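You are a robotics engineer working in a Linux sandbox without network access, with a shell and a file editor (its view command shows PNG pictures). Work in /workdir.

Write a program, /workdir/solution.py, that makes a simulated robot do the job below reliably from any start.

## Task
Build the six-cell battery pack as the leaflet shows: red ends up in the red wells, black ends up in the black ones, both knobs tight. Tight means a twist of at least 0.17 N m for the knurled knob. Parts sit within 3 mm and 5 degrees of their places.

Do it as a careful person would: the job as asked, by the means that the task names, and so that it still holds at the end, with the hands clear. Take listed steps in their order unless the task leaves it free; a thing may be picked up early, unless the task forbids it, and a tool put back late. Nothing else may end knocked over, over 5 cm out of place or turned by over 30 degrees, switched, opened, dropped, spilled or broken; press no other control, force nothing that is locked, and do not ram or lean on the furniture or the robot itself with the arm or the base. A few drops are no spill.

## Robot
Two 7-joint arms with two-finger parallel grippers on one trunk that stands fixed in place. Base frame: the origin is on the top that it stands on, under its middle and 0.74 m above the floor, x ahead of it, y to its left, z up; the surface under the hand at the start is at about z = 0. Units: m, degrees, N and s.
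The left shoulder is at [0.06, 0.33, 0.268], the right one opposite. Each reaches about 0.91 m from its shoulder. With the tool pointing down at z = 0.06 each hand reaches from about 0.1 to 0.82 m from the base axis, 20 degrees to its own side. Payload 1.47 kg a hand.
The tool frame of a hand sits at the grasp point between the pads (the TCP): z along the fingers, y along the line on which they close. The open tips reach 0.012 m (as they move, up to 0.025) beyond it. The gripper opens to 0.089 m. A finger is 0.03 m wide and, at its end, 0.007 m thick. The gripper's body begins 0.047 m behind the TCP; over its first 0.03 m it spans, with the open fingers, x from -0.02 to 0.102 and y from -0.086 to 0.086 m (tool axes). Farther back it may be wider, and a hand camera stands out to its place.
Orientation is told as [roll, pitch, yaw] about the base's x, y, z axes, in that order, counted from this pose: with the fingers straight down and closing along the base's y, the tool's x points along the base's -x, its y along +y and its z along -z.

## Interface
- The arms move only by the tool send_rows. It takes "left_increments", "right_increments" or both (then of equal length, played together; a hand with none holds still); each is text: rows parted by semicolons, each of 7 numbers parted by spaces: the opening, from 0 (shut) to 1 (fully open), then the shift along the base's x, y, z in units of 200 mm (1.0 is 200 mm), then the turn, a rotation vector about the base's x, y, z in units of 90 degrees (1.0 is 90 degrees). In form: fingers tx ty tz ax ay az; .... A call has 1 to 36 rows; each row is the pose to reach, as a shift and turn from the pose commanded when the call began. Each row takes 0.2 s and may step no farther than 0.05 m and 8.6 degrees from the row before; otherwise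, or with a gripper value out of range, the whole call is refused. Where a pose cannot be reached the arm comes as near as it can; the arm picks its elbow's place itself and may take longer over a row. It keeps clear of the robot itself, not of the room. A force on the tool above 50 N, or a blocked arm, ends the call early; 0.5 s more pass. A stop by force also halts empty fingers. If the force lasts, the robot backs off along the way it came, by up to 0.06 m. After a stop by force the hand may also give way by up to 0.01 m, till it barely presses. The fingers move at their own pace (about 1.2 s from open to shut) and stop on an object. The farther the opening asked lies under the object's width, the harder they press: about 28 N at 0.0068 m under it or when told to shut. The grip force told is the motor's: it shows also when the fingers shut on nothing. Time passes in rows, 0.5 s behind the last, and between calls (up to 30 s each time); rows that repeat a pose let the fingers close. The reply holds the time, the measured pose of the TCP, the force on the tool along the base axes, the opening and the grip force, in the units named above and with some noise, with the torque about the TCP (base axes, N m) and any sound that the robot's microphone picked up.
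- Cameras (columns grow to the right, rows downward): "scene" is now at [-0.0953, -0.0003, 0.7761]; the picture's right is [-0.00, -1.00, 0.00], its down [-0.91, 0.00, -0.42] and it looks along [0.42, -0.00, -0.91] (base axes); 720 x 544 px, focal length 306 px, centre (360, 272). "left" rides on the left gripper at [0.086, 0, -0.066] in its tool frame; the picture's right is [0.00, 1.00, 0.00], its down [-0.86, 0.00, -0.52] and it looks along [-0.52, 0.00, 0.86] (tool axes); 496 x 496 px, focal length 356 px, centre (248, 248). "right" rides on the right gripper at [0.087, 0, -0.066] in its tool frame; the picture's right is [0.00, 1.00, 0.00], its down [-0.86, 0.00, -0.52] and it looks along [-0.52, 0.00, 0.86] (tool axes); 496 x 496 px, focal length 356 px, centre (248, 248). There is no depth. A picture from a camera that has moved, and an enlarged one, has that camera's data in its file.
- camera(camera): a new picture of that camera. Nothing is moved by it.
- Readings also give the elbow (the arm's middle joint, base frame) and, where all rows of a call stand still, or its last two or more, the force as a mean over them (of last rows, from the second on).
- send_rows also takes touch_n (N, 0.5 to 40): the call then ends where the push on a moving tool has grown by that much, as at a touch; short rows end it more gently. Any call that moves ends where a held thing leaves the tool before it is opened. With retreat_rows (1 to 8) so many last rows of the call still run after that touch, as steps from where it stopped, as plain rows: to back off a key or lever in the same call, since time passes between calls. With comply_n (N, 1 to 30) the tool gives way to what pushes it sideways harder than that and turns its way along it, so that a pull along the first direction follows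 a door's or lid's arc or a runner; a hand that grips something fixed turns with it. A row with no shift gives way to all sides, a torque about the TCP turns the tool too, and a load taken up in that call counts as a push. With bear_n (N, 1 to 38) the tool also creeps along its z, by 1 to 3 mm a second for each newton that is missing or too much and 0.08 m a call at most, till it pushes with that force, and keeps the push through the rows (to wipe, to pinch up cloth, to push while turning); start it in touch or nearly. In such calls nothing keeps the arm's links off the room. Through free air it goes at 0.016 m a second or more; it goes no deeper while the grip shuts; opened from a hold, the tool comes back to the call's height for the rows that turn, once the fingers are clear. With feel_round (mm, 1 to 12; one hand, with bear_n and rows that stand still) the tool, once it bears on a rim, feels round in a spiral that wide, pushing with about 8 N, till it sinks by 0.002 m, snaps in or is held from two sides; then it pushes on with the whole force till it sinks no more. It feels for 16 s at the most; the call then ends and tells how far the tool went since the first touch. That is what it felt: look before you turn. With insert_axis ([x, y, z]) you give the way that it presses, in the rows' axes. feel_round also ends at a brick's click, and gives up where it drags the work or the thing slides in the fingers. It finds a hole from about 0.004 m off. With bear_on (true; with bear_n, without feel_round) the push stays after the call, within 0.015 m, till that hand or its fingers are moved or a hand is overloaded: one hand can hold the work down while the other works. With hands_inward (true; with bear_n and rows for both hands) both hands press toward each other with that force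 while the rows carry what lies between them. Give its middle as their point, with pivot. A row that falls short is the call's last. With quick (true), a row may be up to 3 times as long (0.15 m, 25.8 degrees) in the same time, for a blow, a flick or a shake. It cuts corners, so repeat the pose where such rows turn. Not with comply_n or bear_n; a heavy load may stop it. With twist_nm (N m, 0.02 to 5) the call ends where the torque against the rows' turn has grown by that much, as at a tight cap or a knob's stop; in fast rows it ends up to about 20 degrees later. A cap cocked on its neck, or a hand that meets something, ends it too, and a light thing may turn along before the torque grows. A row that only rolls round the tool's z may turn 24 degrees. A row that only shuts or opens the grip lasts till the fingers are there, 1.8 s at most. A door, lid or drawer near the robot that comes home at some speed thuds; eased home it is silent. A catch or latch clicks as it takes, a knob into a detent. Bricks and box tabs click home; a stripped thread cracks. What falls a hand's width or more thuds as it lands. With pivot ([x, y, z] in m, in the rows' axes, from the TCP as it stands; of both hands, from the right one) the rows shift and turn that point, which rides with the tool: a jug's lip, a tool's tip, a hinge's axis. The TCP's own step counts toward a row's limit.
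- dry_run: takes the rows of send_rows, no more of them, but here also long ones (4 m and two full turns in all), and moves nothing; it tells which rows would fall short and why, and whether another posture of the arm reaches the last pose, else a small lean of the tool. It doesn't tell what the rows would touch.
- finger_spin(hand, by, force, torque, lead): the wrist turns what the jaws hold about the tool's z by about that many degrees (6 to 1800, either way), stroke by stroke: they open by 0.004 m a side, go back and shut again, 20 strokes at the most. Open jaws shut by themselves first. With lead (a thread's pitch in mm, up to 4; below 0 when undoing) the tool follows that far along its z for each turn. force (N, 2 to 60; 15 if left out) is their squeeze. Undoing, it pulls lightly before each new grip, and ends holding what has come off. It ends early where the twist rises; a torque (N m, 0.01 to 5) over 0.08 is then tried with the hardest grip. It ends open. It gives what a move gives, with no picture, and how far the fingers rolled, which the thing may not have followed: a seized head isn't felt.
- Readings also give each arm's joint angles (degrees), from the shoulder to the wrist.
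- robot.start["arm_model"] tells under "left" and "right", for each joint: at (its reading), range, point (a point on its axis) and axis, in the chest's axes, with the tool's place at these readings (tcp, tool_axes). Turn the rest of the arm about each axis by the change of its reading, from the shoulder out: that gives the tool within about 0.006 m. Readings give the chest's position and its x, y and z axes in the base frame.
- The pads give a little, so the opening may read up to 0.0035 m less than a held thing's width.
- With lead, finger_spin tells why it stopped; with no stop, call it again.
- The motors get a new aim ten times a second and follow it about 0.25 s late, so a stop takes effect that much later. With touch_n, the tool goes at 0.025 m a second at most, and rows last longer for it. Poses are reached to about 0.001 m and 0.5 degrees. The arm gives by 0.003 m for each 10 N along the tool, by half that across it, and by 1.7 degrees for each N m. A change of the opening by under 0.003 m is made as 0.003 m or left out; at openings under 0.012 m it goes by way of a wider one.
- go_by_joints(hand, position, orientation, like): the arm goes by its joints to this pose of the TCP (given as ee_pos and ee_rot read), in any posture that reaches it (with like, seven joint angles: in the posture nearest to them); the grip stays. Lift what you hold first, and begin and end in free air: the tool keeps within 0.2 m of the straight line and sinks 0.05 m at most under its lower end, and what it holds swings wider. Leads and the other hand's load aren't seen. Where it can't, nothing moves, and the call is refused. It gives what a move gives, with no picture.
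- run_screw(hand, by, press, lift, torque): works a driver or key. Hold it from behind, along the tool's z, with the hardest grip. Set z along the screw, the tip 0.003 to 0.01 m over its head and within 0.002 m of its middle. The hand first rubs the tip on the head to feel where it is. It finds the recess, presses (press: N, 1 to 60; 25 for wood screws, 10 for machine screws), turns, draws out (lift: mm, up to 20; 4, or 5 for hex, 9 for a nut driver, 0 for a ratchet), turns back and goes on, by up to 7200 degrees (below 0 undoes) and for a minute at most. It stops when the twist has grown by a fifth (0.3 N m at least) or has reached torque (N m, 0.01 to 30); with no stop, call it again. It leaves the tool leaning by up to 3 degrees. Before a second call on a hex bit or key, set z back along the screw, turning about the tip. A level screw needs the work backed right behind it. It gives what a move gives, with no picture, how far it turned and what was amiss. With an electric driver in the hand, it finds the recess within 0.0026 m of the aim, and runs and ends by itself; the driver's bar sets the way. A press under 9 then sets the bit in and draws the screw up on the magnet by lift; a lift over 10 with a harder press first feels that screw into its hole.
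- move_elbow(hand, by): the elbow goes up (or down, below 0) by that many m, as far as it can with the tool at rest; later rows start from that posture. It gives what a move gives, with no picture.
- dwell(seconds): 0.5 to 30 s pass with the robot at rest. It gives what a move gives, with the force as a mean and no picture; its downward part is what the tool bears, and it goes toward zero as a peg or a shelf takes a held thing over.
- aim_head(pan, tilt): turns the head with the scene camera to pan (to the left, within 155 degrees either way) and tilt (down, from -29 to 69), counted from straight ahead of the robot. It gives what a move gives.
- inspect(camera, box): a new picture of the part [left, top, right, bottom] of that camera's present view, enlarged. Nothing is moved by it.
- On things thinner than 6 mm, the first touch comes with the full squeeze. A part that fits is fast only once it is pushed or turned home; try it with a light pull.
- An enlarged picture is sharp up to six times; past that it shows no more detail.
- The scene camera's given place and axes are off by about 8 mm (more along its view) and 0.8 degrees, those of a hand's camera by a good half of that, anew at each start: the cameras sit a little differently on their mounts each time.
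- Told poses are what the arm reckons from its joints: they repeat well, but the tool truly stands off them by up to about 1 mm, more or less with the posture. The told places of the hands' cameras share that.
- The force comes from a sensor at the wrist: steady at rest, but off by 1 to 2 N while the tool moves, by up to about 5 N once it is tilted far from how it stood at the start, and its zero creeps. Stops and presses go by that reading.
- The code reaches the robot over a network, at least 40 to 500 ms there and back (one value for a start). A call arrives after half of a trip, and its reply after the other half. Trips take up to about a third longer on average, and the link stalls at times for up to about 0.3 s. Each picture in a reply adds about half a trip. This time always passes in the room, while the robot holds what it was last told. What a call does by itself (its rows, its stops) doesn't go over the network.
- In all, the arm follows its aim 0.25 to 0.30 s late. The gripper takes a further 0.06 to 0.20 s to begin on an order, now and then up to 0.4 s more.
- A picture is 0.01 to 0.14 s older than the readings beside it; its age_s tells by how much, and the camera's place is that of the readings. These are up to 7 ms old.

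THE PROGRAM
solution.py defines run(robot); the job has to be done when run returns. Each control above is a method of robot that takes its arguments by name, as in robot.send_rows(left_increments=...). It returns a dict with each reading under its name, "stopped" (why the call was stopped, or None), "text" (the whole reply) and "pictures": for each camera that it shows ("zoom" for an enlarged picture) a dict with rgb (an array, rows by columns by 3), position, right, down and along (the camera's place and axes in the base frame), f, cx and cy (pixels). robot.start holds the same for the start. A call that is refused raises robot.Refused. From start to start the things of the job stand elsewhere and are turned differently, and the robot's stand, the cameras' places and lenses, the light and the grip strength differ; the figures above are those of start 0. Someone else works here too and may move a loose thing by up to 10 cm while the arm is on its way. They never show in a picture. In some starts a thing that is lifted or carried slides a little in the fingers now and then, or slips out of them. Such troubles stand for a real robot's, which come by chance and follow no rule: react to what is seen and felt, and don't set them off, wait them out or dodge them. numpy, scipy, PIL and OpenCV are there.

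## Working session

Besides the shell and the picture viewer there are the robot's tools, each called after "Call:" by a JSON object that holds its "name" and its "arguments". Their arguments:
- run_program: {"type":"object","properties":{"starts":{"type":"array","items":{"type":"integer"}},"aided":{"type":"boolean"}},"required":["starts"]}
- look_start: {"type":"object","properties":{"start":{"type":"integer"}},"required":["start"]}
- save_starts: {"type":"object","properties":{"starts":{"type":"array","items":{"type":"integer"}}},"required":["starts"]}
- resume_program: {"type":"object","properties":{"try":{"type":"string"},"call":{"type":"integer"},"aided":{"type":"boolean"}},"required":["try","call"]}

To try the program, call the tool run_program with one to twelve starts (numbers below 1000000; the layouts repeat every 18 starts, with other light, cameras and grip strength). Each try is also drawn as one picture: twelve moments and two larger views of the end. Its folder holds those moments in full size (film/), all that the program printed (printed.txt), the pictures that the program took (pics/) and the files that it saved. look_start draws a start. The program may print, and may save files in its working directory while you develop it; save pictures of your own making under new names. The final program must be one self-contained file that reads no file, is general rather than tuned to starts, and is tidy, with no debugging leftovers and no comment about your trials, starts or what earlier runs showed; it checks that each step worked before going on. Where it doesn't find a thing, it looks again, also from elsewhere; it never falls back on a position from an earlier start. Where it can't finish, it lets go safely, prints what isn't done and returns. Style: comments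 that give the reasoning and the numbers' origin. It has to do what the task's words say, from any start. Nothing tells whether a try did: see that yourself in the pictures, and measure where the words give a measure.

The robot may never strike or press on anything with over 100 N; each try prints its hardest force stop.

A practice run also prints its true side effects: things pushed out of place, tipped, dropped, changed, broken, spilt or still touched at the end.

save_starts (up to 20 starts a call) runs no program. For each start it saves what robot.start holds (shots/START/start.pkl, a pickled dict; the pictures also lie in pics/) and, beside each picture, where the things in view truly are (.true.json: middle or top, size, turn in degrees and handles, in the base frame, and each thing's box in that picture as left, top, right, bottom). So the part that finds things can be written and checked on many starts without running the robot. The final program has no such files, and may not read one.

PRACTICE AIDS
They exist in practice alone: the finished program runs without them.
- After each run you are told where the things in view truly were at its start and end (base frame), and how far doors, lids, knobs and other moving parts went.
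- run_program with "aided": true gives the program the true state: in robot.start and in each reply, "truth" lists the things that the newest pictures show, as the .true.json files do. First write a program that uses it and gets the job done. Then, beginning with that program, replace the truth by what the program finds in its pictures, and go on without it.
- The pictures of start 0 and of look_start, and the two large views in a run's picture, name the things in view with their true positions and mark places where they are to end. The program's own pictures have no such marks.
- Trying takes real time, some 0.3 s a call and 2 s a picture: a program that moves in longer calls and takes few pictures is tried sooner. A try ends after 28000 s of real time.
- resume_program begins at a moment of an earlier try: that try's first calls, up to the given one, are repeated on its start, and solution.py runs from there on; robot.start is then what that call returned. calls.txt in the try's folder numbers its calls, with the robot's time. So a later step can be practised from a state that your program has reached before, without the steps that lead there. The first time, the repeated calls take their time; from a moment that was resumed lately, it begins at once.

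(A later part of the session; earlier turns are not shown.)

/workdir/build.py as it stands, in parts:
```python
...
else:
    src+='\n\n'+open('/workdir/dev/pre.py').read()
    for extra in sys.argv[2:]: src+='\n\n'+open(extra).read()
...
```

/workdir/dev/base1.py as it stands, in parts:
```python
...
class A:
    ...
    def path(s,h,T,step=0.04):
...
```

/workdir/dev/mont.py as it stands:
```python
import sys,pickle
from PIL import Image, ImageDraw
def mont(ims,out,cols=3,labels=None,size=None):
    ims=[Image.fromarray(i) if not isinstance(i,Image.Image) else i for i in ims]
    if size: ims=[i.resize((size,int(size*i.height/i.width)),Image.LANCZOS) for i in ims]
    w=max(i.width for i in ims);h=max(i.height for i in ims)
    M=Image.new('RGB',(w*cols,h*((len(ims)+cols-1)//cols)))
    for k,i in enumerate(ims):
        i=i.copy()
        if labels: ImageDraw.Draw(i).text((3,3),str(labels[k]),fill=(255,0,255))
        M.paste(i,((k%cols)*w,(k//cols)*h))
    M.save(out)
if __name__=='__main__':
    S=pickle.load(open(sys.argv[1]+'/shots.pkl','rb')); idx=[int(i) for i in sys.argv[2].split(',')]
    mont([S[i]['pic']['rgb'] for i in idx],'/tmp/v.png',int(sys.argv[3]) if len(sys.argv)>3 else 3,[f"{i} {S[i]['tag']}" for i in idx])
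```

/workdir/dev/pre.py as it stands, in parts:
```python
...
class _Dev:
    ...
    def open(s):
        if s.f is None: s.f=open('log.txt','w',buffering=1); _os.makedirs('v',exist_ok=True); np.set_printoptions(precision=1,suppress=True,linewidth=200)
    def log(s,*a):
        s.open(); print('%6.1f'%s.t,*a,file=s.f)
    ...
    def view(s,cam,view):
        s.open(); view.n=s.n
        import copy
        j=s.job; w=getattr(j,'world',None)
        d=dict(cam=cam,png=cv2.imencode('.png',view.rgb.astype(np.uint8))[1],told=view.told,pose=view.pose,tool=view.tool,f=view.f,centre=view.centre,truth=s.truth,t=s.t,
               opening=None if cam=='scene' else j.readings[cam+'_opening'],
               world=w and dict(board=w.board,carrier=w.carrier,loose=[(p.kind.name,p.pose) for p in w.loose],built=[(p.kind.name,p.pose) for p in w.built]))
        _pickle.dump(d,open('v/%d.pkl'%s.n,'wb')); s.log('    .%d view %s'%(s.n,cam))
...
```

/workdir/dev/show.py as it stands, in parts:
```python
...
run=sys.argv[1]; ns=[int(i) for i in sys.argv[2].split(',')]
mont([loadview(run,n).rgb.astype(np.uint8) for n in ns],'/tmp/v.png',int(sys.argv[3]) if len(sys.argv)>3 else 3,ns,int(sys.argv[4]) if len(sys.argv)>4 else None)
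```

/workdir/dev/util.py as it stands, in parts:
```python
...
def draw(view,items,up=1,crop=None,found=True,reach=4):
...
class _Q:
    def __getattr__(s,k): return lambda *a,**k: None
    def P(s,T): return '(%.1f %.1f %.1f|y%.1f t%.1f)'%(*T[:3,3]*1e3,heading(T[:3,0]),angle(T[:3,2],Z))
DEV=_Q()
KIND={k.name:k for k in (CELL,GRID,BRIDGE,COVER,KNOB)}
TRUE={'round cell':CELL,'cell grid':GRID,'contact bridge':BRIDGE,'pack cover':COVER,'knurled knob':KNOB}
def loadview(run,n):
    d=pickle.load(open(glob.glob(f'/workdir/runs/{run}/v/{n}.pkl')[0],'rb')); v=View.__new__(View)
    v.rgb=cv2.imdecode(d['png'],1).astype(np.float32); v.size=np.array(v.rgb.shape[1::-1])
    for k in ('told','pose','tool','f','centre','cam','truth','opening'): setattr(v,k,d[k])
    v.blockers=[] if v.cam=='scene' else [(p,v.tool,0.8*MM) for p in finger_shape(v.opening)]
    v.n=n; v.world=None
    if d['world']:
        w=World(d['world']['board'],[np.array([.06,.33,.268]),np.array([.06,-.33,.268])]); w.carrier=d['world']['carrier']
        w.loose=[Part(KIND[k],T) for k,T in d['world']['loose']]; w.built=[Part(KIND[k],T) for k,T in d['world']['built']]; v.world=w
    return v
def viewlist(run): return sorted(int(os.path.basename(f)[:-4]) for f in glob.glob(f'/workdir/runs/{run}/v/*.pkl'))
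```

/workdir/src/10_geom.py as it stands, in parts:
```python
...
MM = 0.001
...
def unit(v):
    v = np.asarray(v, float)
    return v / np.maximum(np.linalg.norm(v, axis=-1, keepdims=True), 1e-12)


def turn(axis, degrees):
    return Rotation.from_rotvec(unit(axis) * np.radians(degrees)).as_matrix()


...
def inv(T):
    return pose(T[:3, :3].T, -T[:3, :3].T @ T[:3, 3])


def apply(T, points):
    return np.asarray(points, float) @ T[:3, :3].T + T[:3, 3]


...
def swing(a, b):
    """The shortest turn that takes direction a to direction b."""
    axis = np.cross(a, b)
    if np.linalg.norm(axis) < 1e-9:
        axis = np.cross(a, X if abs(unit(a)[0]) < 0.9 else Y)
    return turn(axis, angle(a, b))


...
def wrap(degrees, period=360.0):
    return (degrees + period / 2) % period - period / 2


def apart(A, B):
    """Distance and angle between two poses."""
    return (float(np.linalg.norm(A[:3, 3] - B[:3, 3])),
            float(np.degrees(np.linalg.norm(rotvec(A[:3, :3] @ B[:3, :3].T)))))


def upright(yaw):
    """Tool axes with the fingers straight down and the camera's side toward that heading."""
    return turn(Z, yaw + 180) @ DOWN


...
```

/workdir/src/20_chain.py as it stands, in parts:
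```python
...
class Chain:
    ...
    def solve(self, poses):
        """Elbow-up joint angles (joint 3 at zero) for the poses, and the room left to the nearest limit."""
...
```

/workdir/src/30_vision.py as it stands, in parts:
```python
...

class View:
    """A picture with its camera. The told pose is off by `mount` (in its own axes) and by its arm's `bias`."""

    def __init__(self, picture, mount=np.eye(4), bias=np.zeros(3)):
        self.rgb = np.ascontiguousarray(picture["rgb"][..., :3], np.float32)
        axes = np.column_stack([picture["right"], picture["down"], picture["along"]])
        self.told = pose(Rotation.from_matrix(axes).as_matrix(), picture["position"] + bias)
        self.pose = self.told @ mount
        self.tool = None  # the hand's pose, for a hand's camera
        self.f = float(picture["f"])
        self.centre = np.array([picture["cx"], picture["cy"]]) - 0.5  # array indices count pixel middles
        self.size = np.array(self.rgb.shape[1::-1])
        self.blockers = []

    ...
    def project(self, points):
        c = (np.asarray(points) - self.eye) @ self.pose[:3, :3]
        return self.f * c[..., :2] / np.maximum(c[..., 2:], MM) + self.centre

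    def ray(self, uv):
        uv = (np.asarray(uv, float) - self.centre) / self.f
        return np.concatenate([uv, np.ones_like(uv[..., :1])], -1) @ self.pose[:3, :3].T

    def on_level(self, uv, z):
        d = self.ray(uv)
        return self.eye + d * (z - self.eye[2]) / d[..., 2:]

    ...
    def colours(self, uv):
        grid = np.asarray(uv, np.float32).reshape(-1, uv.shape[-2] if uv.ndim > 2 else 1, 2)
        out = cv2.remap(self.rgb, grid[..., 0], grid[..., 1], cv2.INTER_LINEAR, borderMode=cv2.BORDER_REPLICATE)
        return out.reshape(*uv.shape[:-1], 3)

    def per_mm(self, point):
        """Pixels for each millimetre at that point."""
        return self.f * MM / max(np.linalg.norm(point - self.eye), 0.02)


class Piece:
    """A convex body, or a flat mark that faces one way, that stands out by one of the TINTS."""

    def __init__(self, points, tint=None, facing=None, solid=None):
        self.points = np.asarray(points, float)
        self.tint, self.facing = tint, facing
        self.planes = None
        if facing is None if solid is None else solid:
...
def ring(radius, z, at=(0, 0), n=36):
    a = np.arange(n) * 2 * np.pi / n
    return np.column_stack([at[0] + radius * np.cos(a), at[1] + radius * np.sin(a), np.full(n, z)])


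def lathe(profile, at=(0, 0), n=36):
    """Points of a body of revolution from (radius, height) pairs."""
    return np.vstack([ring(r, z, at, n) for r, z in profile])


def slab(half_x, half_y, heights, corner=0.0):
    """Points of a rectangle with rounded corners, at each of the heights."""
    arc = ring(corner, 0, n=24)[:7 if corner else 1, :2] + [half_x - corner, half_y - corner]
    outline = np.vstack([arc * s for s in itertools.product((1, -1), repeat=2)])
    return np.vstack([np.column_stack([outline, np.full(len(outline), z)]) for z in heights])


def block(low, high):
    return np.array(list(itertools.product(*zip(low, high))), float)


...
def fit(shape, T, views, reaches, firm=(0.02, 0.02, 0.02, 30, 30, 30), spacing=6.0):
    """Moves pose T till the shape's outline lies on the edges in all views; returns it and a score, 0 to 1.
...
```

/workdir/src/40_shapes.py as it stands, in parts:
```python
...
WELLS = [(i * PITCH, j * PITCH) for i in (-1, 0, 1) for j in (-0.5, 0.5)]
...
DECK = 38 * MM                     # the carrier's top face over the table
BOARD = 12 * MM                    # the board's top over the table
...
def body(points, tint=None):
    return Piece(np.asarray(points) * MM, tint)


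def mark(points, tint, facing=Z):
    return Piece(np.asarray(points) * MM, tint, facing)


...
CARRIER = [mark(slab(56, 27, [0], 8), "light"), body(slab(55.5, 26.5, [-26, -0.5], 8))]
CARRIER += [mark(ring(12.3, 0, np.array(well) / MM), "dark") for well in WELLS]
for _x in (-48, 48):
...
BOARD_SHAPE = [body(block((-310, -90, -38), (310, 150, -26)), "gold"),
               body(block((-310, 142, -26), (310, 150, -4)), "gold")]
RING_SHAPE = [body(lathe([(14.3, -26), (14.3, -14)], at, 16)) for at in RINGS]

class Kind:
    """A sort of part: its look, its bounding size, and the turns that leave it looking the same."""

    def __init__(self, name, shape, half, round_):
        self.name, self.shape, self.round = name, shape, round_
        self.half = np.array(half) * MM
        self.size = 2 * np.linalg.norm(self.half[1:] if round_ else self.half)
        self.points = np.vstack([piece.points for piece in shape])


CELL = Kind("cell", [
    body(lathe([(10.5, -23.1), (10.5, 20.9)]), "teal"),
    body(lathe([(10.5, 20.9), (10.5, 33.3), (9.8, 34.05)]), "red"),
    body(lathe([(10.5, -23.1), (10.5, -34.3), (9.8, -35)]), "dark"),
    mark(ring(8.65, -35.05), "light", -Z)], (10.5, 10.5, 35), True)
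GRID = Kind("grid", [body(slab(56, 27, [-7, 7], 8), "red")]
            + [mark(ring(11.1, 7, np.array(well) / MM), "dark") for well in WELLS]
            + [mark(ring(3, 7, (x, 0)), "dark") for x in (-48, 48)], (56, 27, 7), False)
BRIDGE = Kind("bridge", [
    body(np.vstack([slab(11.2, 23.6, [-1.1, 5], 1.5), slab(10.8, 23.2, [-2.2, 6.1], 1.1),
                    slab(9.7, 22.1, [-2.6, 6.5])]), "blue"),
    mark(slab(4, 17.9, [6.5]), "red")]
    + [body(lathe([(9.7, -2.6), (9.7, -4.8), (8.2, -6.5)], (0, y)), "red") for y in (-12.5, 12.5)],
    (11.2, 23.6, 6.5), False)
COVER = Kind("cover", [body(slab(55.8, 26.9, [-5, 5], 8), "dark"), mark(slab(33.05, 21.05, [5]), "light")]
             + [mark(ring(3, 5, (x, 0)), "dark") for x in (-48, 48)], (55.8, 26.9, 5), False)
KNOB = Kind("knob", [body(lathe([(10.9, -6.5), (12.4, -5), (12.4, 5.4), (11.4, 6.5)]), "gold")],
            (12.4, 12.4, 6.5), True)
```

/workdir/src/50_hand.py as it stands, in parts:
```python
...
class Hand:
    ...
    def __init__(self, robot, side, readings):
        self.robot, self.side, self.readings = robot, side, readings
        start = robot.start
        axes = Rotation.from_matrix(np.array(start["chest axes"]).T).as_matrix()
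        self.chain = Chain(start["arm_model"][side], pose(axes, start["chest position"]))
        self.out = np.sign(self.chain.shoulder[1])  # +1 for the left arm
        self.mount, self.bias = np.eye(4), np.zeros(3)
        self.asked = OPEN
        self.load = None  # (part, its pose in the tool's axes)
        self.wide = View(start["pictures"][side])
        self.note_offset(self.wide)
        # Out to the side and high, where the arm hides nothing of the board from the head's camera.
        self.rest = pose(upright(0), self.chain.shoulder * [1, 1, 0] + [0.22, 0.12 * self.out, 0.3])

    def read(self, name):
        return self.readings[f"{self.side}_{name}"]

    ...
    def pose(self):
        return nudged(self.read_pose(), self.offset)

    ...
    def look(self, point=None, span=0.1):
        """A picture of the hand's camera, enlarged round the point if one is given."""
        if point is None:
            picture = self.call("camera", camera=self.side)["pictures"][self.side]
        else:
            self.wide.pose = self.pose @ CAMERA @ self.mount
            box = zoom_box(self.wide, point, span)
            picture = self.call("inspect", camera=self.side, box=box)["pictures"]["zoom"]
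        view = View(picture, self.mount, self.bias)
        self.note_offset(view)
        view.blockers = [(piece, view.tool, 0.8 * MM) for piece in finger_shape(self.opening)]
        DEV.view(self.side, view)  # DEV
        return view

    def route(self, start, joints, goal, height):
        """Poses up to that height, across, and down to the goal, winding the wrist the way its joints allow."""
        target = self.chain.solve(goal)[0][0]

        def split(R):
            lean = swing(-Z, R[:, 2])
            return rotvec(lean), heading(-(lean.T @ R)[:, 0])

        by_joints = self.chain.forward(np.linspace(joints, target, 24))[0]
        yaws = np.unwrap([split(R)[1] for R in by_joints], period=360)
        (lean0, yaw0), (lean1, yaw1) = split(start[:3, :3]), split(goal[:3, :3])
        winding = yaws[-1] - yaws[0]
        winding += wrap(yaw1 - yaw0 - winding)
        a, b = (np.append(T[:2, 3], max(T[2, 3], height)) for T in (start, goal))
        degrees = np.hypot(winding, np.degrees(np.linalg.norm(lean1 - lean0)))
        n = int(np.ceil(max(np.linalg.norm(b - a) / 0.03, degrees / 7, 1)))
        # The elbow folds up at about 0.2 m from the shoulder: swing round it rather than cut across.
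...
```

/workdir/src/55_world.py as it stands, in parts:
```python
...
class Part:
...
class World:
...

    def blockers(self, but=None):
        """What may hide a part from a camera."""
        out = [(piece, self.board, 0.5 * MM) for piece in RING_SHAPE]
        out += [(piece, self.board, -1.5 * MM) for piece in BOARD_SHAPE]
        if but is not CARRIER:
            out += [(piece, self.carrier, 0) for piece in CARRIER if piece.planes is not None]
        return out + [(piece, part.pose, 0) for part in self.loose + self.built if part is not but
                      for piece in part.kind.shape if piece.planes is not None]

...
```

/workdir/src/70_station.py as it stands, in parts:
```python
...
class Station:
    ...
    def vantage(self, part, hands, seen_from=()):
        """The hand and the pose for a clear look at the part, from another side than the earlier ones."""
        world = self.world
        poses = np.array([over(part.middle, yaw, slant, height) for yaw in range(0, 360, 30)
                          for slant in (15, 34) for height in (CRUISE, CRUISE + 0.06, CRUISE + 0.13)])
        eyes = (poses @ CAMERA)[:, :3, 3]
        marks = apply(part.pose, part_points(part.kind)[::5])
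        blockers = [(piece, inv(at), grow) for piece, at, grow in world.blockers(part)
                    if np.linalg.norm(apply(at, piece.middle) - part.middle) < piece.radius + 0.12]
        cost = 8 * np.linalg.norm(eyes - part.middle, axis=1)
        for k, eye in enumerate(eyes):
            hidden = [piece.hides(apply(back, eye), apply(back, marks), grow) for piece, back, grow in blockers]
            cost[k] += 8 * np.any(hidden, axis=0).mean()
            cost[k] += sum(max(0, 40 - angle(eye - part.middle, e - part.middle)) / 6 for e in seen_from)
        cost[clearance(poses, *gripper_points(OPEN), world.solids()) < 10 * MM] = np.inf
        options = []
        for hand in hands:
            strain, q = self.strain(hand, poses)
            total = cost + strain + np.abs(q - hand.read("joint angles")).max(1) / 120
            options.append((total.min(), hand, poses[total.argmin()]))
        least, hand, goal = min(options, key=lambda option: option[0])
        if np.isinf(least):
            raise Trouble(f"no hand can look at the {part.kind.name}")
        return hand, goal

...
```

```bash
cd /workdir && export OMP_NUM_THREADS=1 && python3 - <<'E'
p='/workdir/src/30_vision.py'; s=open(p).read()
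s=s.replace('''    def __init__(self, picture, mount=np.eye(4), bias=np.zeros(3)):
''','''    def __init__(self, picture, mount=np.eye(4), bias=np.zeros(3), white=np.zeros(2)):
        self.white = white
''')
s=s.replace('''        return self.f * MM / max(np.linalg.norm(point - self.eye), 0.02)
''','''        return self.f * MM / max(np.linalg.norm(point - self.eye), 0.02)

    def paints(self):
        """Which pixels have each of the parts' colours. The bounds lie between the colours measured on them."""
        r, b, light = np.moveaxis(hues(cv2.GaussianBlur(self.rgb, (0, 0), 0.8)) - [*self.white, 0], -1, 0)
        light -= np.percentile(light, 75)
        return {"red": r > 0.42, "teal": (r < -0.22) & (b < 0.27), "blue": b > 0.3,
                "gold": (r > -0.05) & (r < 0.42) & (b < -0.46),
                "dark": (np.abs(r - 0.03) < 0.22) & (b < 0.3) & (light < -0.3 + 1.2 * np.minimum(b, 0))}
''')
s=s.replace('''class View:''','''def hues(rgb):
    """Logarithms of red over green, blue over green, and brightness."""
    r, g, b = np.moveaxis(rgb + 4, -1, 0)
    return np.stack([np.log(r / g), np.log(b / g), np.log(r + g + b)], -1)


class View:''')
open(p,'w').write(s)

p='/workdir/src/40_shapes.py'; s=open(p).read()
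a=s.index('class Kind:')
s=s[:a]+'''class Kind:
    """A sort of part: its look (main body first), its half sizes, and the ways in which it may come to rest.

    A stance is an axis of the part, a lean about it, and the span and step of the headings worth trying.
    """

    def __init__(self, name, count, shape, half, round_, stances):
        self.name, self.count, self.shape, self.round = name, count, shape, round_
        self.half = np.array(half) * MM
        self.size = 2 * np.linalg.norm(self.half[1:] if round_ else self.half)
        self.points = np.vstack([piece.points for piece in shape])
        self.stances = [turn(Z, yaw) @ turn(axis, lean) for axis, lean, span, step in stances
                        for yaw in range(0, span, step)]

    def depth(self, R):
        """How far the part reaches below its middle when it is turned like this."""
        return -(self.points @ R[2]).min()


CELL = Kind("cell", 6, [
    body(lathe([(10.5, -23.1), (10.5, 20.9)]), "teal"),
    body(lathe([(10.5, 20.9), (10.5, 33.3), (9.8, 34.05)]), "red"),
    body(lathe([(10.5, -23.1), (10.5, -34.3), (9.8, -35)]), "dark"),
    mark(ring(8.65, -35.05), "light", -Z)], (10.5, 10.5, 35), True,
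    [(X, 0, 1, 1), (X, 180, 1, 1), (X, 90, 360, 12), (X, 45, 360, 30), (X, 135, 360, 30)])
GRID = Kind("grid", 1, [body(slab(56, 27, [-7, 7], 8), "red")]
            + [mark(ring(11.1, 7, np.array(well) / MM), "dark") for well in WELLS]
            + [mark(ring(3, 7, (x, 0)), "dark") for x in (-48, 48)], (56, 27, 7), False,
            [(X, 0, 180, 6), (X, 88, 360, 12)])
BRIDGE = Kind("bridge", 3, [
    body(np.vstack([slab(11.2, 23.6, [-1.1, 5], 1.5), slab(10.8, 23.2, [-2.2, 6.1], 1.1),
                    slab(9.7, 22.1, [-2.6, 6.5])]), "blue"),
    mark(slab(4, 17.9, [6.5]), "red")]
    + [body(lathe([(9.7, -2.6), (9.7, -4.8), (8.2, -6.5)], (0, y)), "red") for y in (-12.5, 12.5)],
    (11.2, 23.6, 6.5), False,
    [(X, 0, 180, 12), (X, 180, 180, 12), (X, 30, 360, 20), (Y, 45, 360, 15), (Y, 90, 360, 15), (Y, 135, 360, 20)])
COVER = Kind("cover", 1, [body(slab(55.8, 26.9, [-5, 5], 8), "dark"),
                          mark(slab(33.05, 15.2, [5]) - [0, 5.85, 0], "light"),
                          mark(slab(33.05, 5.85, [5]) + [0, 15.2, 0], "teal")]
             + [mark(ring(3, z, (x, 0)), "dark", Z * np.sign(z)) for x in (-48, 48) for z in (-5, 5)],
             (55.8, 26.9, 5), False, [(X, 0, 360, 6), (X, 180, 180, 6)])
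KNOB = Kind("knob", 2, [body(lathe([(10.9, -6.5), (12.4, -5), (12.4, 5.4), (11.4, 6.5)]), "gold")],
            (12.4, 12.4, 6.5), True, [(X, 0, 1, 1), (X, 45, 360, 30), (X, 90, 180, 20)])
KINDS = (COVER, GRID, CELL, BRIDGE, KNOB)  # the big ones first: they hide the small ones
'''
s=s.replace('''CARRIER += [mark(ring(12.3''','''CARRIER += [body(block((-69, -8, -24), (-56, 8, -12)))]  # the amber tab
CARRIER += [mark(ring(12.3''')
open(p,'w').write(s)

p='/workdir/src/50_hand.py'; s=open(p).read()
s=s.replace("self.mount, self.bias = np.eye(4), np.zeros(3)","self.mount, self.bias, self.white = np.eye(4), np.zeros(3), np.zeros(2)")
s=s.replace("View(picture, self.mount, self.bias)","View(picture, self.mount, self.bias, self.white)")
s=s.replace('''        # Out to the side and high, where the arm hides nothing of the board from the head's camera.
        self.rest = pose(upright(0), self.chain.shoulder * [1, 1, 0] + [0.22, 0.12 * self.out, 0.3])''','''        # Out to the side with the upper arm plumb: it hides nothing from the head and leaves the other arm room.
        self.rest = pose(upright(45 * self.out), self.chain.shoulder * [1, 1, 0] + [0.22, 0.4 * self.out, 0.3])''')
s=s.replace('''        target = self.chain.solve(goal)[0][0]
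''','''        first, last = self.chain.solve([start, goal])[0]
        first[6] = joints[6] + wrap(first[6] - joints[6])
''').replace("np.linspace(joints, target, 24)","np.linspace(first, last, 24)")
open(p,'w').write(s)
E
cat > src/60_find.py <<'E'
# ---------------------------------------------------------------- finding the parts

SURE = 0.5  # a true part scores 0.7 or more, a wrong guess under 0.4


def fill(mask, uv, value=1):
    cv2.fillConvexPoly(mask, cv2.convexHull(np.round(uv * 8).astype(np.int32)), value, shift=3)


def painted(shape, T, view, scale, corner, size):
    """The shape as the view would show it: each pixel holds its piece's number plus one."""
    eye, out = apply(inv(T), view.eye), np.zeros(size[::-1], np.uint8)
    # The pieces are stacked along the part's z, so that gives the order in which they hide each other.
    for k in sorted(range(len(shape)), key=lambda k: shape[k].middle[2] * np.sign(eye[2])):
        piece = shape[k]
        if piece.facing is None or (eye - piece.middle) @ piece.facing > 0:
            fill(out, (view.project(apply(T, piece.points)) + 0.5) * scale - 0.5 - corner, k + 1)
    return out


class Sighting:
    """A view's evidence for each colour: 1 where it shows, below 0 where not, 0 where a known thing explains it."""

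    def __init__(self, view, world, but=None):
        self.view, self.own = view, view.blockers
        self.evidence = {tint: np.where(mask, 1, -0.7).astype(np.float32) for tint, mask in view.paints().items()}
        for piece, T, _ in view.blockers:
            self.explain(piece.points, T, self.evidence)
        self.explain(CARRIER[2].points, world.carrier, ["gold"])
        self.explain(CARRIER[1].points, world.carrier, ["red", "dark"])
        for part in world.built + world.loose:
            if part is not but:
                self.account(part)

    def explain(self, points, T, tints):
        world = apply(T, points)
        if ((world - self.view.eye) @ self.view.pose[:3, 2]).min() > 0.01:
            mask = np.zeros(self.view.size[::-1], np.uint8)
            fill(mask, self.view.project(world))
            width = 2 * int(1.5 * self.view.per_mm(world.mean(0))) + 3
            mask = cv2.dilate(mask, np.ones((width, width), np.uint8)) > 0
            for tint in tints:
                self.evidence[tint][mask] = 0

    def account(self, part):
        self.explain(part.kind.points, part.pose, {p.tint for p in part.kind.shape} & set(self.evidence))

    def matcher(self, kind, near, slack):
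        """A function that slides a stance's picture about the point: it gives the best line of sight and its merit."""
        view = self.view
        tints = sorted({piece.tint for piece in kind.shape} & set(self.evidence))
        per_mm = view.per_mm(near)
        scale = min(1.0, 44 * MM / kind.size / per_mm)
        half, play = (int(np.ceil(v / MM * per_mm * scale)) + 2 for v in (0.62 * kind.size, slack))
        middle = np.round((view.project(near) + 0.5) * scale - 0.5)
        small = [cv2.resize(self.evidence[t], None, fx=scale, fy=scale, interpolation=cv2.INTER_AREA) for t in tints]
        shift = np.column_stack([np.eye(2), half + play - middle])
        window = cv2.warpAffine(np.dstack(small), shift, (2 * (half + play) + 1,) * 2)
        # Marks that are only shades (holes, bare metal) say nothing about colour.
        table = np.array([[0] * len(tints)] + [[t == p.tint and (p.facing is None or t != "dark") for t in tints]
                                               for p in kind.shape], np.float32)

        def match(R):
            stamp = table[painted(kind.shape, pose(R, near), view, scale, middle - half, (2 * half + 1,) * 2)]
            _, merit, _, at = cv2.minMaxLoc(cv2.matchTemplate(window, stamp, cv2.TM_CCORR))
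            return unit(view.ray(view.project(near) + (np.array(at) - play) / scale)), merit / (per_mm * scale) ** 2

        return match

    def agreement(self, kind, T):
        """The share of the part's main body that has its colour, and how much of it (mm^2) shows."""
        body_pixels = painted(kind.shape, T, self.view, 1, 0, self.view.size) == 1
        evidence = self.evidence[kind.shape[0].tint][body_pixels]
        return (evidence > 0).sum() / max((evidence != 0).sum(), 1), (evidence > 0).sum() / self.view.per_mm(T[:3, 3]) ** 2


def identify(kind, sightings, near, slack, world, but=None, floor=None):
    """The part of that kind near the point, by its likeliest stances fitted to the edges; None if there is none."""
    views = [sighting.view for sighting in sightings]
    matchers = [sighting.matcher(kind, near, slack) for sighting in sightings]
    guesses = []
    for R in kind.stances:
        rays, merits = zip(*(match(R) for match in matchers))
        # Lines of sight are good to about 1 mm; the height at which the part would rest, to about 6 mm.
        across = [np.eye(3) - np.outer(ray, ray) for ray in rays]
        H, g = sum(across) + np.diag([0, 0, 1 / 36]), sum(A @ view.eye for A, view in zip(across, views))
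        p = np.linalg.solve(H, g + Z * (BOARD + kind.depth(R)) / 36)
        under = floor if floor is not None else world.floor(p) if np.abs(R[2]).max() > 0.98 else 0
        p = np.linalg.solve(H, g + Z * (under + kind.depth(R)) / 36)
        miss = sum(np.linalg.norm(A @ (p - view.eye)) for A, view in zip(across, views))
        guesses.append((sum(merits) / (1 + (miss / (12 * MM)) ** 2), pose(R, p)))
    guesses.sort(key=lambda guess: -guess[0])
    for sighting in sightings:
        sighting.view.blockers = sighting.own + world.blockers(but, near)
    best = None
    for merit, T in guesses[:5]:
        if merit <= max(40, 0.8 * guesses[0][0]) and (best or merit <= 40):
            break
        firm = (0.01, 0.01, 0.003, 6, 6, 15) if len(views) == 1 else (0.01, 0.01, 0.01, 20, 20, 20)
        T, score = fit(kind.shape, T, views, (4, 3, 2, 1.5, 1), firm, 3 if len(views) == 1 else 6)
        shares, areas = zip(*(sighting.agreement(kind, T) for sighting in sightings))
        # Better a guess that explains much of the picture than one that fits a corner of it.
        score *= min(1, np.mean(shares) / 0.7)
        worth = score * np.sqrt(sum(areas) * merit)
        if max(areas) > 60 and (best is None or worth > best[0]):
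            best = (worth, Part(kind, T, score))
    DEV.guess(kind, near, best and best[1])  # DEV
    if best is None or best[1].score < SURE:
        return None
    return laid_flat(face_up(best[1], views), views, world)


def face_up(part, views):
    """Tells a knob's two faces apart: only its underside has a dark hole, 5 mm wide."""
    if part.kind is KNOB:
        view, side = max(itertools.product(views, (1, -1)),
                         key=lambda o: o[1] * unit(o[0].eye - part.middle) @ part.pose[:3, 2])
        middle, face = (view.colours(view.project(apply(part.pose, lathe([(r, 6.5 * side) for r in radii]) * MM))).sum(1)
                        for radii in ((0.6, 1.3), (3.9, 4.4, 9)))
        DEV.hole(np.median(middle) / np.median(face))  # DEV
        if (np.median(middle) < 0.7 * np.median(face)) == (side > 0):
            part.pose = part.pose @ pose(turn(X, 180))
    return part


def laid_flat(part, views, world):
    """A part that lies nearly level on the board or the table is level: fit it again, knowing that."""
    R = part.pose[:3, :3]
    k = np.abs(R[2]).argmax()
    if part.kind.round and k != 2:
        return part
    level = swing(R[:, k], np.sign(R[2, k]) * Z) @ R
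    height = world.floor(part.middle) + part.kind.depth(level)
    if apart(pose(level), pose(R))[1] < 5 and abs(part.middle[2] - height) < 2.5 * MM:
        T, score = fit(part.kind.shape, pose(level, part.middle), views, (1.5, 1), (0.01, 0.01, 0.001, 1e-3, 1e-3, 10))
        if score > part.score - 0.1:
            part.pose = T
    return part


def spot(view, world, span):
    """Adds the parts that the view shows within `span` to either side of the carrier and that are not yet known."""
    sighting = Sighting(view, world)
    for kind in KINDS:
        evidence = sighting.evidence[kind.shape[0].tint]
        # Where the main colour has been tried once or twice in vain, leave it.
        untried = np.ones(evidence.shape, bool)
        while kind is not COVER and kind is not GRID or not world.all(kind):
            per_mm = view.per_mm(view.on_level(view.size / 2, BOARD))
            width = 2 * int((1.5 if kind.size < 0.1 else 1) * per_mm) + 1
            mask = cv2.morphologyEx(((evidence > 0) & untried).astype(np.uint8), cv2.MORPH_OPEN,
                                    np.ones((width, width), np.uint8))
            _, labels, stats, middles = cv2.connectedComponentsWithStats(mask)
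            least = (70 if kind.size < 0.1 else 700) * per_mm ** 2
            blobs = [k for k in np.argsort(-stats[:, 4]) if k and stats[k, 4] > least
                     and view.ray(middles[k])[2] < -0.3 and world.within(view.on_level(middles[k], 0.05), span)]
            if not blobs:
                break
            k = blobs[0]
            slack = min(0.06, 0.3 * stats[k, 2:4].max() / per_mm * MM + 0.2 * kind.size)
            floors = [None] + [world.top] * world.over_pack(view.on_level(middles[k], world.top + 0.01))
            found = [identify(kind, [sighting], view.on_level(middles[k], (floor or 0) + 0.025), slack, world,
                              floor=floor) for floor in floors]
            found = [part for part in found if part and world.within(part.middle, span)
                     and all(np.linalg.norm(part.middle - other.middle) > 0.012 for other in world.all(kind))]
            if found:
                world.loose.append(max(found, key=lambda part: part.score))
                sighting.account(world.loose[-1])
            else:
                untried[labels == k] = False
E
python3 - <<'E'
p='/workdir/src/55_world.py'; s=open(p).read()
a=s.index('    def blockers(self')
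s=s[:a]+'''    def blockers(self, but, near):
        """What may hide a part at that place from a camera."""
        out = [(piece, self.board, 0.5 * MM) for piece in RING_SHAPE]
        out += [(piece, self.board, -1.5 * MM) for piece in BOARD_SHAPE]
        if but is not CARRIER:
            out += [(piece, self.carrier, 0) for piece in CARRIER]
        out += [(piece, part.pose, 0) for part in self.loose + self.built if part is not but
                for piece in part.kind.shape]
        return [(piece, at, grow) for piece, at, grow in out if piece.planes is not None
                and np.linalg.norm((apply(at, piece.middle) - near)[:2]) < piece.radius + 0.11]

    def all(self, kind):
        return [part for part in self.loose + self.built if part.kind is kind]

    def floor(self, point):
        """The height of the board or the table under a point."""
        x, y, _ = apply(inv(self.board), point)
        return BOARD if abs(x) < 0.31 and -0.09 < y < 0.15 else 0.0

    def within(self, point, span):
        """Whether the point lies on the table in front of the leaflets, within `span` to either side."""
        x, y, _ = apply(inv(self.board), point)
        return abs(x) < span and y < 0.175 and point[0] > 0.03

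    def over_pack(self, point):
        x, y, _ = apply(inv(self.carrier), point)
        return bool(abs(x) < 0.06 and abs(y) < 0.032)

    @property
    def top(self):
        """The height of the pack so far."""
        return max([DECK] + [part.middle[2] + part.kind.half[2] for part in self.built])
'''
open(p,'w').write(s)
p='/workdir/src/70_station.py'; s=open(p).read()
s=s.replace('''for piece, at, grow in world.blockers(part)
                    if np.linalg.norm(apply(at, piece.middle) - part.middle) < piece.radius + 0.12]''','''for piece, at, grow in world.blockers(part, part.middle)]''')
open(p,'w').write(s)
p='/workdir/src/45_calib.py'; s=open(p).read()
s=s.rstrip()+'''


def white_of(view, carrier):
    """The camera's colour cast, from the bare corners of the carrier's top face."""
    corners = np.array(list(itertools.product((-50, -45, 45, 50), (-20, -15, 15, 20), [0]))) * MM
    return np.median(hues(view.colours(view.project(apply(carrier, corners)))), 0)[:2]
'''
open(p,'w').write(s)
p='/workdir/dev/util.py'; s=open(p).read()
s=s.replace("    v.n=n; v.world=None","    v.n=n; v.world=None; v.white=d.get('white')")
open(p,'w').write(s)
p='/workdir/dev/pre.py'; s=open(p).read()
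s=s.replace("truth=s.truth,t=s.t,","truth=s.truth,t=s.t,white=view.white,")
s=s.replace("    def P(s,T):","    def guess(s,*a): pass\n    def hole(s,r): s.log('hole %.2f'%r)\n    def P(s,T):")
open(p,'w').write(s)
E
cat > dev/det.py <<'E'
from util import *
import util
G=[]
util.DEV.guess=lambda k,n,p: G.append((k,n,p))
H=[]
util.DEV.hole=lambda r:H.append(round(float(r),2))
runs=sys.argv[1:] or [os.path.basename(r) for r in sorted(glob.glob('runs/00[78]*'))]
def err(p,truth):
    c=[t for t in truth if TRUE.get(t['name']) is p.kind]
    if not c: return None,9,0
    t=min(c,key=lambda t:np.linalg.norm(p.middle-t['centre'])); return t,np.linalg.norm(p.middle-t['centre']),abs(p.tilt-t['tilt'])
for r in runs:
    V=[loadview(r,n) for n in viewlist(r)]; w=V[-1].world; w.loose=[]
    W={cam:white_of([v for v in V if v.cam==cam][-1 if cam=='scene' else 1],w.carrier) for cam in('scene','left','right')}
    for v in V: v.white=W[v.cam]
    S=[v for v in V if v.cam=='scene'][-2:]; truth={tuple(t['centre']):t for v in S for t in v.truth if t['name'] in TRUE}; truth=list(truth.values())
    t0=time.process_time(); G.clear(); H.clear()
    for v in S: spot(v,w,0.44)
    E=[err(p,truth) for p in w.loose]
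    print(r,'n',len(w.loose),'/',len(truth),'%.1fs'%(time.process_time()-t0),'minscore %.2f'%min(p.score for p in w.loose),'err med %.1f'%(np.median([e[1] for e in E])*1e3),
      [(p.kind.name,round(float(e[1])*1e3),round(p.tilt),e[0]['tilt'],round(float(p.score),2)) for p,e in zip(w.loose,E) if e[1]>0.004 or e[2]>8],'MISS',[(t['name'][-4:],t['centre'],t['tilt']) for t in truth if t not in [e[0] for e in E]],'rej',[(k.name,round(float(p.score),2)) for k,n,p in G if p and p.score<0.5 and p.score>0.25])
    L=[l.split() for l in open(f'runs/{r}/log.txt') if 'LOOK' in l]; out=[]
    for a,b in zip(L,L[1:]):
        if a[3:]!=b[3:]: continue
        c=np.array(a[4:7],float); kind=KIND[a[3]]; vs=[[v for v in V if v.n==int(x[2])][0] for x in(a,b)]
        old=min(w.all(kind),key=lambda p:np.linalg.norm(p.middle-c)); old=old if np.linalg.norm(old.middle-c)<0.02 else None
        H.clear();G.clear(); p=identify(kind,[Sighting(v,w,old) for v in vs],c+np.random.randn(3)*0.003,0.02,w,old)
        if p is None: out.append(f'{kind.name}#{a[2]} FAIL{G[-1][2] and round(G[-1][2].score,2)}'); continue
        d=np.linalg.norm(p.middle-c)*1e3
        out.append('%s%s %.1f %d/%s %.2f%s'%(kind.name[:2],'#'+a[2]+'!!' if d>2 or abs(p.tilt-int(a[7]))>4 or p.score<0.7 else '',d,round(p.tilt),a[7],p.score,' h%.2f'%H[-1] if H else ''))
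    print('    ',' | '.join(out))
E
python3 dev/det.py
```

```text
007_start18 n 12 / 13 2.5s minscore 0.61 err med 1.3 [('cover', 321, 180, 0, 0.61), ('bridge', 11, 5, 31, 0.98)] MISS [('knob', [0.397, 0.282, 0.019], 0)] rej []
     
007_start19 n 13 / 13 2.7s minscore 0.77 err med 1.8 [('cell', 8, 99, 100, 0.9), ('knob', 8, 46, 0, 1.0), ('cover', 6, 2, 0, 0.98), ('bridge', 5, 44, 33, 0.77)] MISS [] rej [('cover', 0.34)]
     
008_start1 n 13 / 13 2.9s minscore 0.60 err med 2.5 [('cover', 346, 0, 0, 0.96), ('cell', 8, 99, 100, 0.92), ('knob', 8, 46, 0, 1.0), ('knob', 8, 46, 0, 0.88), ('bridge', 5, 43, 33, 0.78), ('bridge', 5, 28, 0, 0.6)] MISS [] rej [('cell', 0.26)]
     ce 1.2 100/100 0.92 | kn 1.3 0/0 0.93 h1.00 | kn 1.1 0/0 0.99 h1.00 | br 1.1 35/33 0.76
008_start10 n 13 / 13 2.9s minscore 0.69 err med 1.1 [('cover', 6, 2, 0, 0.98)] MISS [] rej []
     kn 1.0 0/0 1.00 h1.00 | kn 0.8 47/48 0.92 h1.00 | br#43!! 0.9 5/0 0.83 | gr 0.7 0/0 0.99 | co 1.1 2/0 0.74 | br#55!! 0.7 90/90 0.66
008_start11 n 12 / 13 3.0s minscore 0.70 err med 1.5 [('knob', 7, 45, 0, 1.0), ('cover', 5, 2, 0, 0.86), ('bridge', 9, 7, 29, 1.0)] MISS [('cell', [0.206, 0.372, 0.011], 90)] rej []
     
008_start12 n 12 / 13 2.7s minscore 0.82 err med 1.1 [('cover', 315, 180, 0, 0.86)] MISS [('idge', [0.265, -0.355, 0.011], 90)] rej [('cover', 0.27)]
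     kn 1.4 0/0 0.94 h0.96 | ce 1.0 90/90 0.89 | kn 0.9 0/0 0.93 h1.00 | co#48!! 2.0 2/0 0.69 | br 1.3 90/90 0.79
008_start13 n 13 / 13 2.8s minscore 0.81 err med 1.8 [('knob', 8, 46, 0, 1.0), ('cover', 6, 2, 0, 0.91)] MISS [] rej [('cover', 0.44), ('cover', 0.39)]
     kn 1.4 46/46 0.96 h0.99 | ce 1.3 180/180 0.81 | kn 1.0 0/0 0.99 h1.01 | br 1.3 3/0 0.73
008_start15 n 13 / 13 2.4s minscore 0.55 err med 2.0 [('cover', 415, 180, 0, 0.55), ('knob', 7, 46, 0, 1.0), ('bridge', 9, 38, 34, 0.58)] MISS [] rej []
     kn 1.4 89/90 0.94 h1.01 | ce 1.1 0/0 0.71 | kn 1.2 0/0 0.92 h0.98 | co 0.7 2/0 0.70 | br 0.7 36/34 0.71
008_start17 n 14 / 13 3.1s minscore 0.83 err med 1.5 [('bridge', 16, 0, 0, 0.95), ('knob', 8, 45, 0, 1.0)] MISS [] rej [('cover', 0.4), ('cover', 0.26)]
     kn 1.9 0/0 0.99 h1.01 | ce 1.6 0/0 0.87 | ce 1.5 180/180 0.88 | kn#47!! 2.7 33/0 0.62 h1.01
008_start2 n 13 / 13 2.6s minscore 0.70 err med 1.5 [('cover', 275, 180, 0, 0.7)] MISS [] rej []
     ce 0.8 0/0 0.80 | ce 0.7 180/180 0.84 | kn 0.8 0/0 0.95 h1.00 | br 0.4 31/31 0.71 | gr 0.7 0/0 0.95 | br#61!! 0.5 0/0 0.53 | br#65!! 0.9 30/30 0.62
008_start3 n 13 / 13 3.2s minscore 0.83 err med 1.2 [('cover', 5, 2, 0, 0.98)] MISS [] rej []
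     ce 0.9 90/90 0.93 | ce 0.3 180/180 0.78 | kn 0.6 0/0 0.89 h1.00 | kn 0.3 0/0 0.97 h0.99 | br#51!! 0.4 31/30 0.68 | ce#55!! 0.5 0/0 0.66 | co 1.0 3/0 0.72
008_start4 n 12 / 13 2.8s minscore 0.84 err med 1.5 [('knob', 7, 46, 0, 1.0), ('cover', 5, 1, 0, 0.99)] MISS [('cell', [0.195, 0.33, 0.01], 90)] rej [('cover', 0.44), ('cover', 0.37)]
     ce 0.9 0/0 0.82 | kn 0.3 0/0 0.97 h0.93 | br#47!! 0.8 0/0 0.65 | br 0.4 55/55 0.87
008_start7 n 12 / 13 2.5s minscore 0.59 err med 1.2 [('cover', 379, 180, 0, 0.59), ('knob', 6, 43, 180, 0.9)] MISS [('cell', [0.189, 0.315, 0.01], 90)] rej [('cell', 0.26)]
     ce 0.7 180/180 0.76 | kn 0.6 0/0 0.93 h1.02 | br 1.0 56/55 0.88 | gr 0.4 0/0 0.87
008_start9 n 13 / 13 2.9s minscore 0.76 err med 1.1 [('cover', 5, 2, 0, 0.98)] MISS [] rej [('cover', 0.35), ('cover', 0.33)]
     ce 0.5 180/180 0.78 | kn 0.7 0/0 1.00 h0.98 | ce#43!! 0.3 0/0 0.51 | kn 1.0 44/44 0.98 h1.00 | br#51!! 0.2 0/0 0.70
```

```bash
cd /workdir && export OMP_NUM_THREADS=1 && cat > dev/t.py <<'E'
from util import *
ims=[];lab=[]
for r,n in (('008_start12',48),('008_start2',61),('008_start9',43),('008_start17',47),('008_start10',43)):
    V=[loadview(r,n) for n in viewlist(r)]; w=V[-1].world; w.loose=[]
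    W={cam:white_of([v for v in V if v.cam==cam][-1 if cam=='scene' else 1],w.carrier) for cam in('scene','left','right')}
    for v in V: v.white=W[v.cam]
    L=[l.split() for l in open(f'runs/{r}/log.txt') if 'LOOK' in l]; i=[int(l[2]) for l in L].index(n); a,b=L[i:i+2]
    c=np.array(a[4:7],float); kind=KIND[a[3]]; vs=[[v for v in V if v.n==int(x[2])][0] for x in(a,b)]
    p=identify(kind,[Sighting(v,w) for v in vs],c,0.02,w)
    for v in vs:
        im=draw(v,[(kind.shape,p.pose)]); u=v.project(c).astype(int); h=int(kind.size/MM*v.per_mm(c)*0.55)+10
        ims.append(cv2.resize(cv2.getRectSubPix(im,(2*h,2*h),tuple(u.astype(float))),(330,330),interpolation=cv2.INTER_CUBIC)); lab.append(f'{r} {v.n}')
    if r=='008_start12':
        S=[v for v in V if v.cam=='scene'][-2:]; M=[cv2.resize((v.paints()['dark']*255).astype(np.uint8),(330,250)) for v in S]
mont(ims+M,'/tmp/v.png',4,lab+['',''])
E
python3 dev/t.py
```

```text
Traceback (most recent call last):
  File "/workdir/dev/t.py", line 15, in <module>
    mont(ims+M,'/tmp/v.png',4,lab+['',''])
    ~~~~^^^^^^^^^^^^^^^^^^^^^^^^^^^^^^^^^^
  File "/workdir/dev/mont.py", line 10, in mont
    if labels: ImageDraw.Draw(i).text((3,3),str(labels[k]),fill=(255,0,255))
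               ~~~~~~~~~~~~~~~~~~~~~~^^^^^^^^^^^^^^^^^^^^^^^^^^^^^^^^^^^^^^^
TypeError: color must be int or single-element tuple
```

View /tmp/v.png

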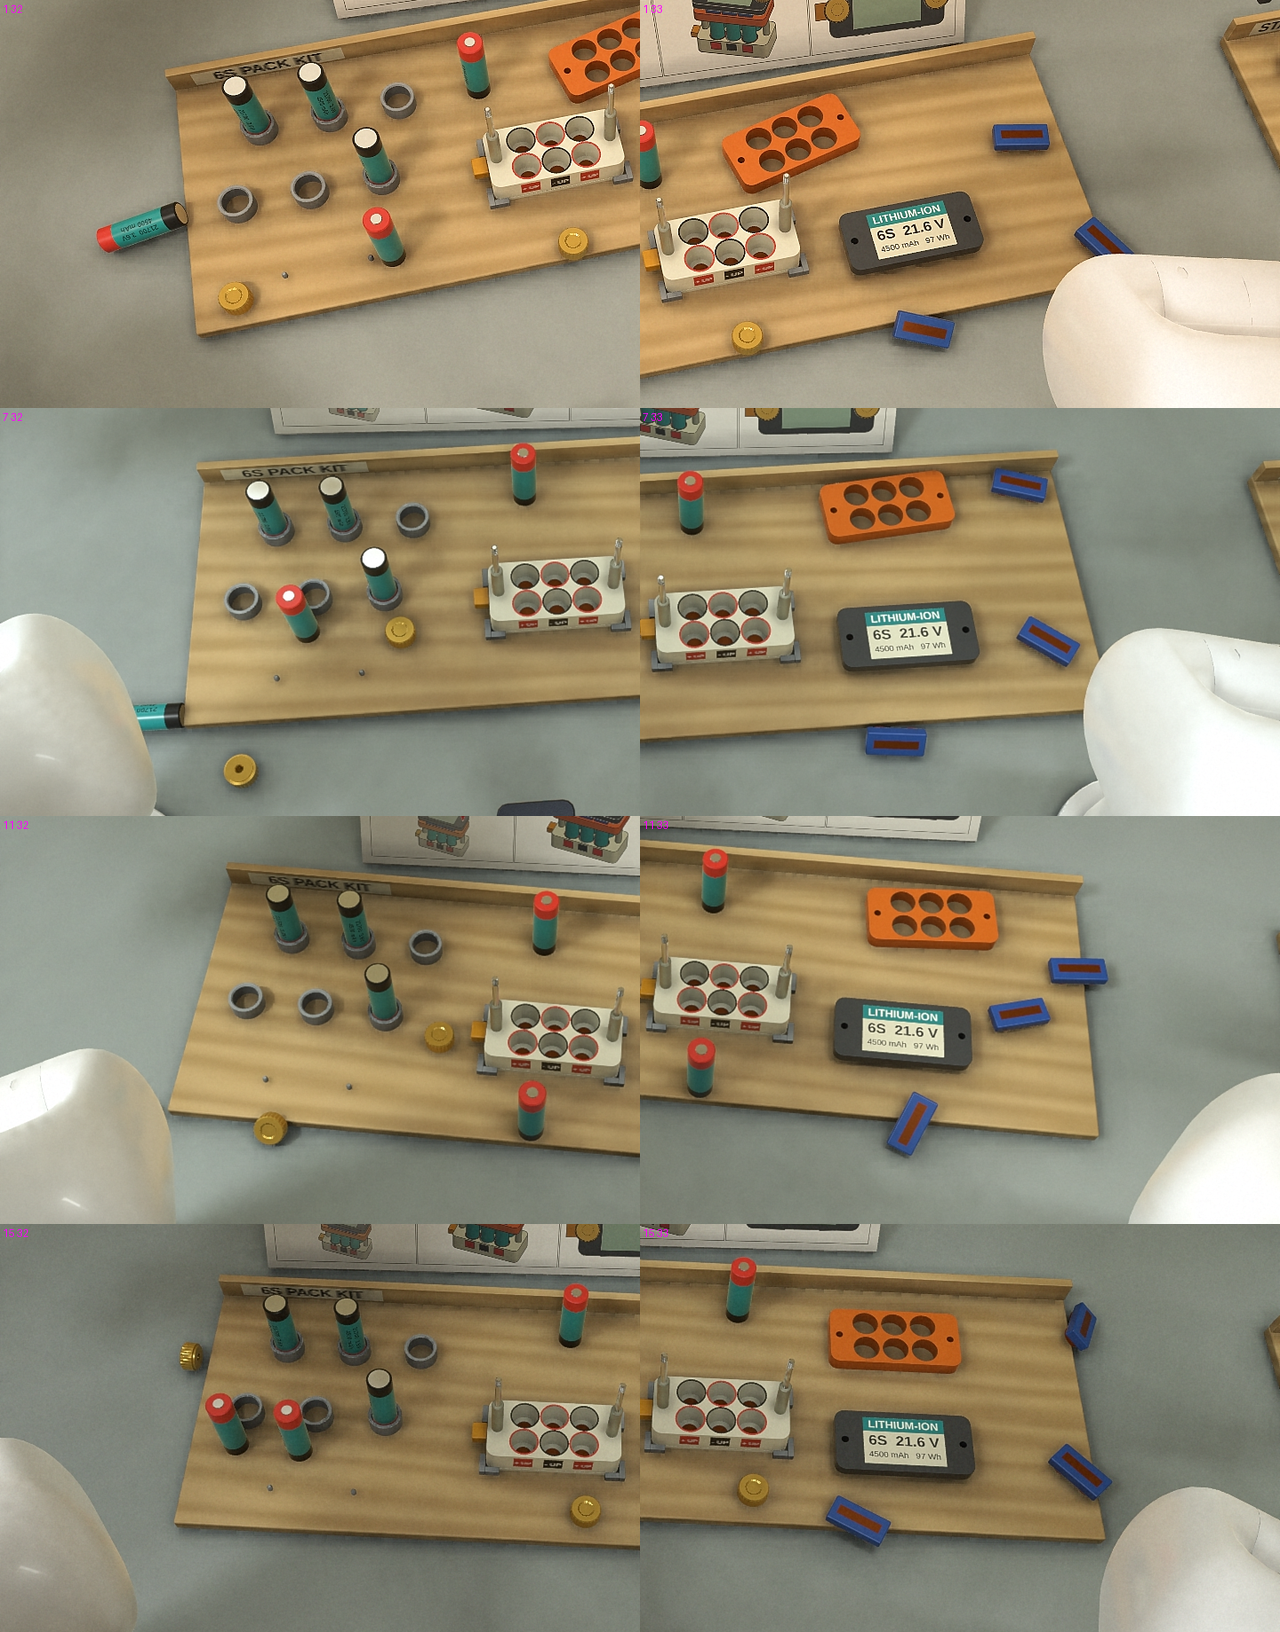

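```bash
cd /workdir && export OMP_NUM_THREADS=1 && rm -f /tmp/v.png && sed -i 's/i=i.copy()/i=i.convert("RGB")/' dev/mont.py && python3 dev/t.py
```

```text
(no output)
```

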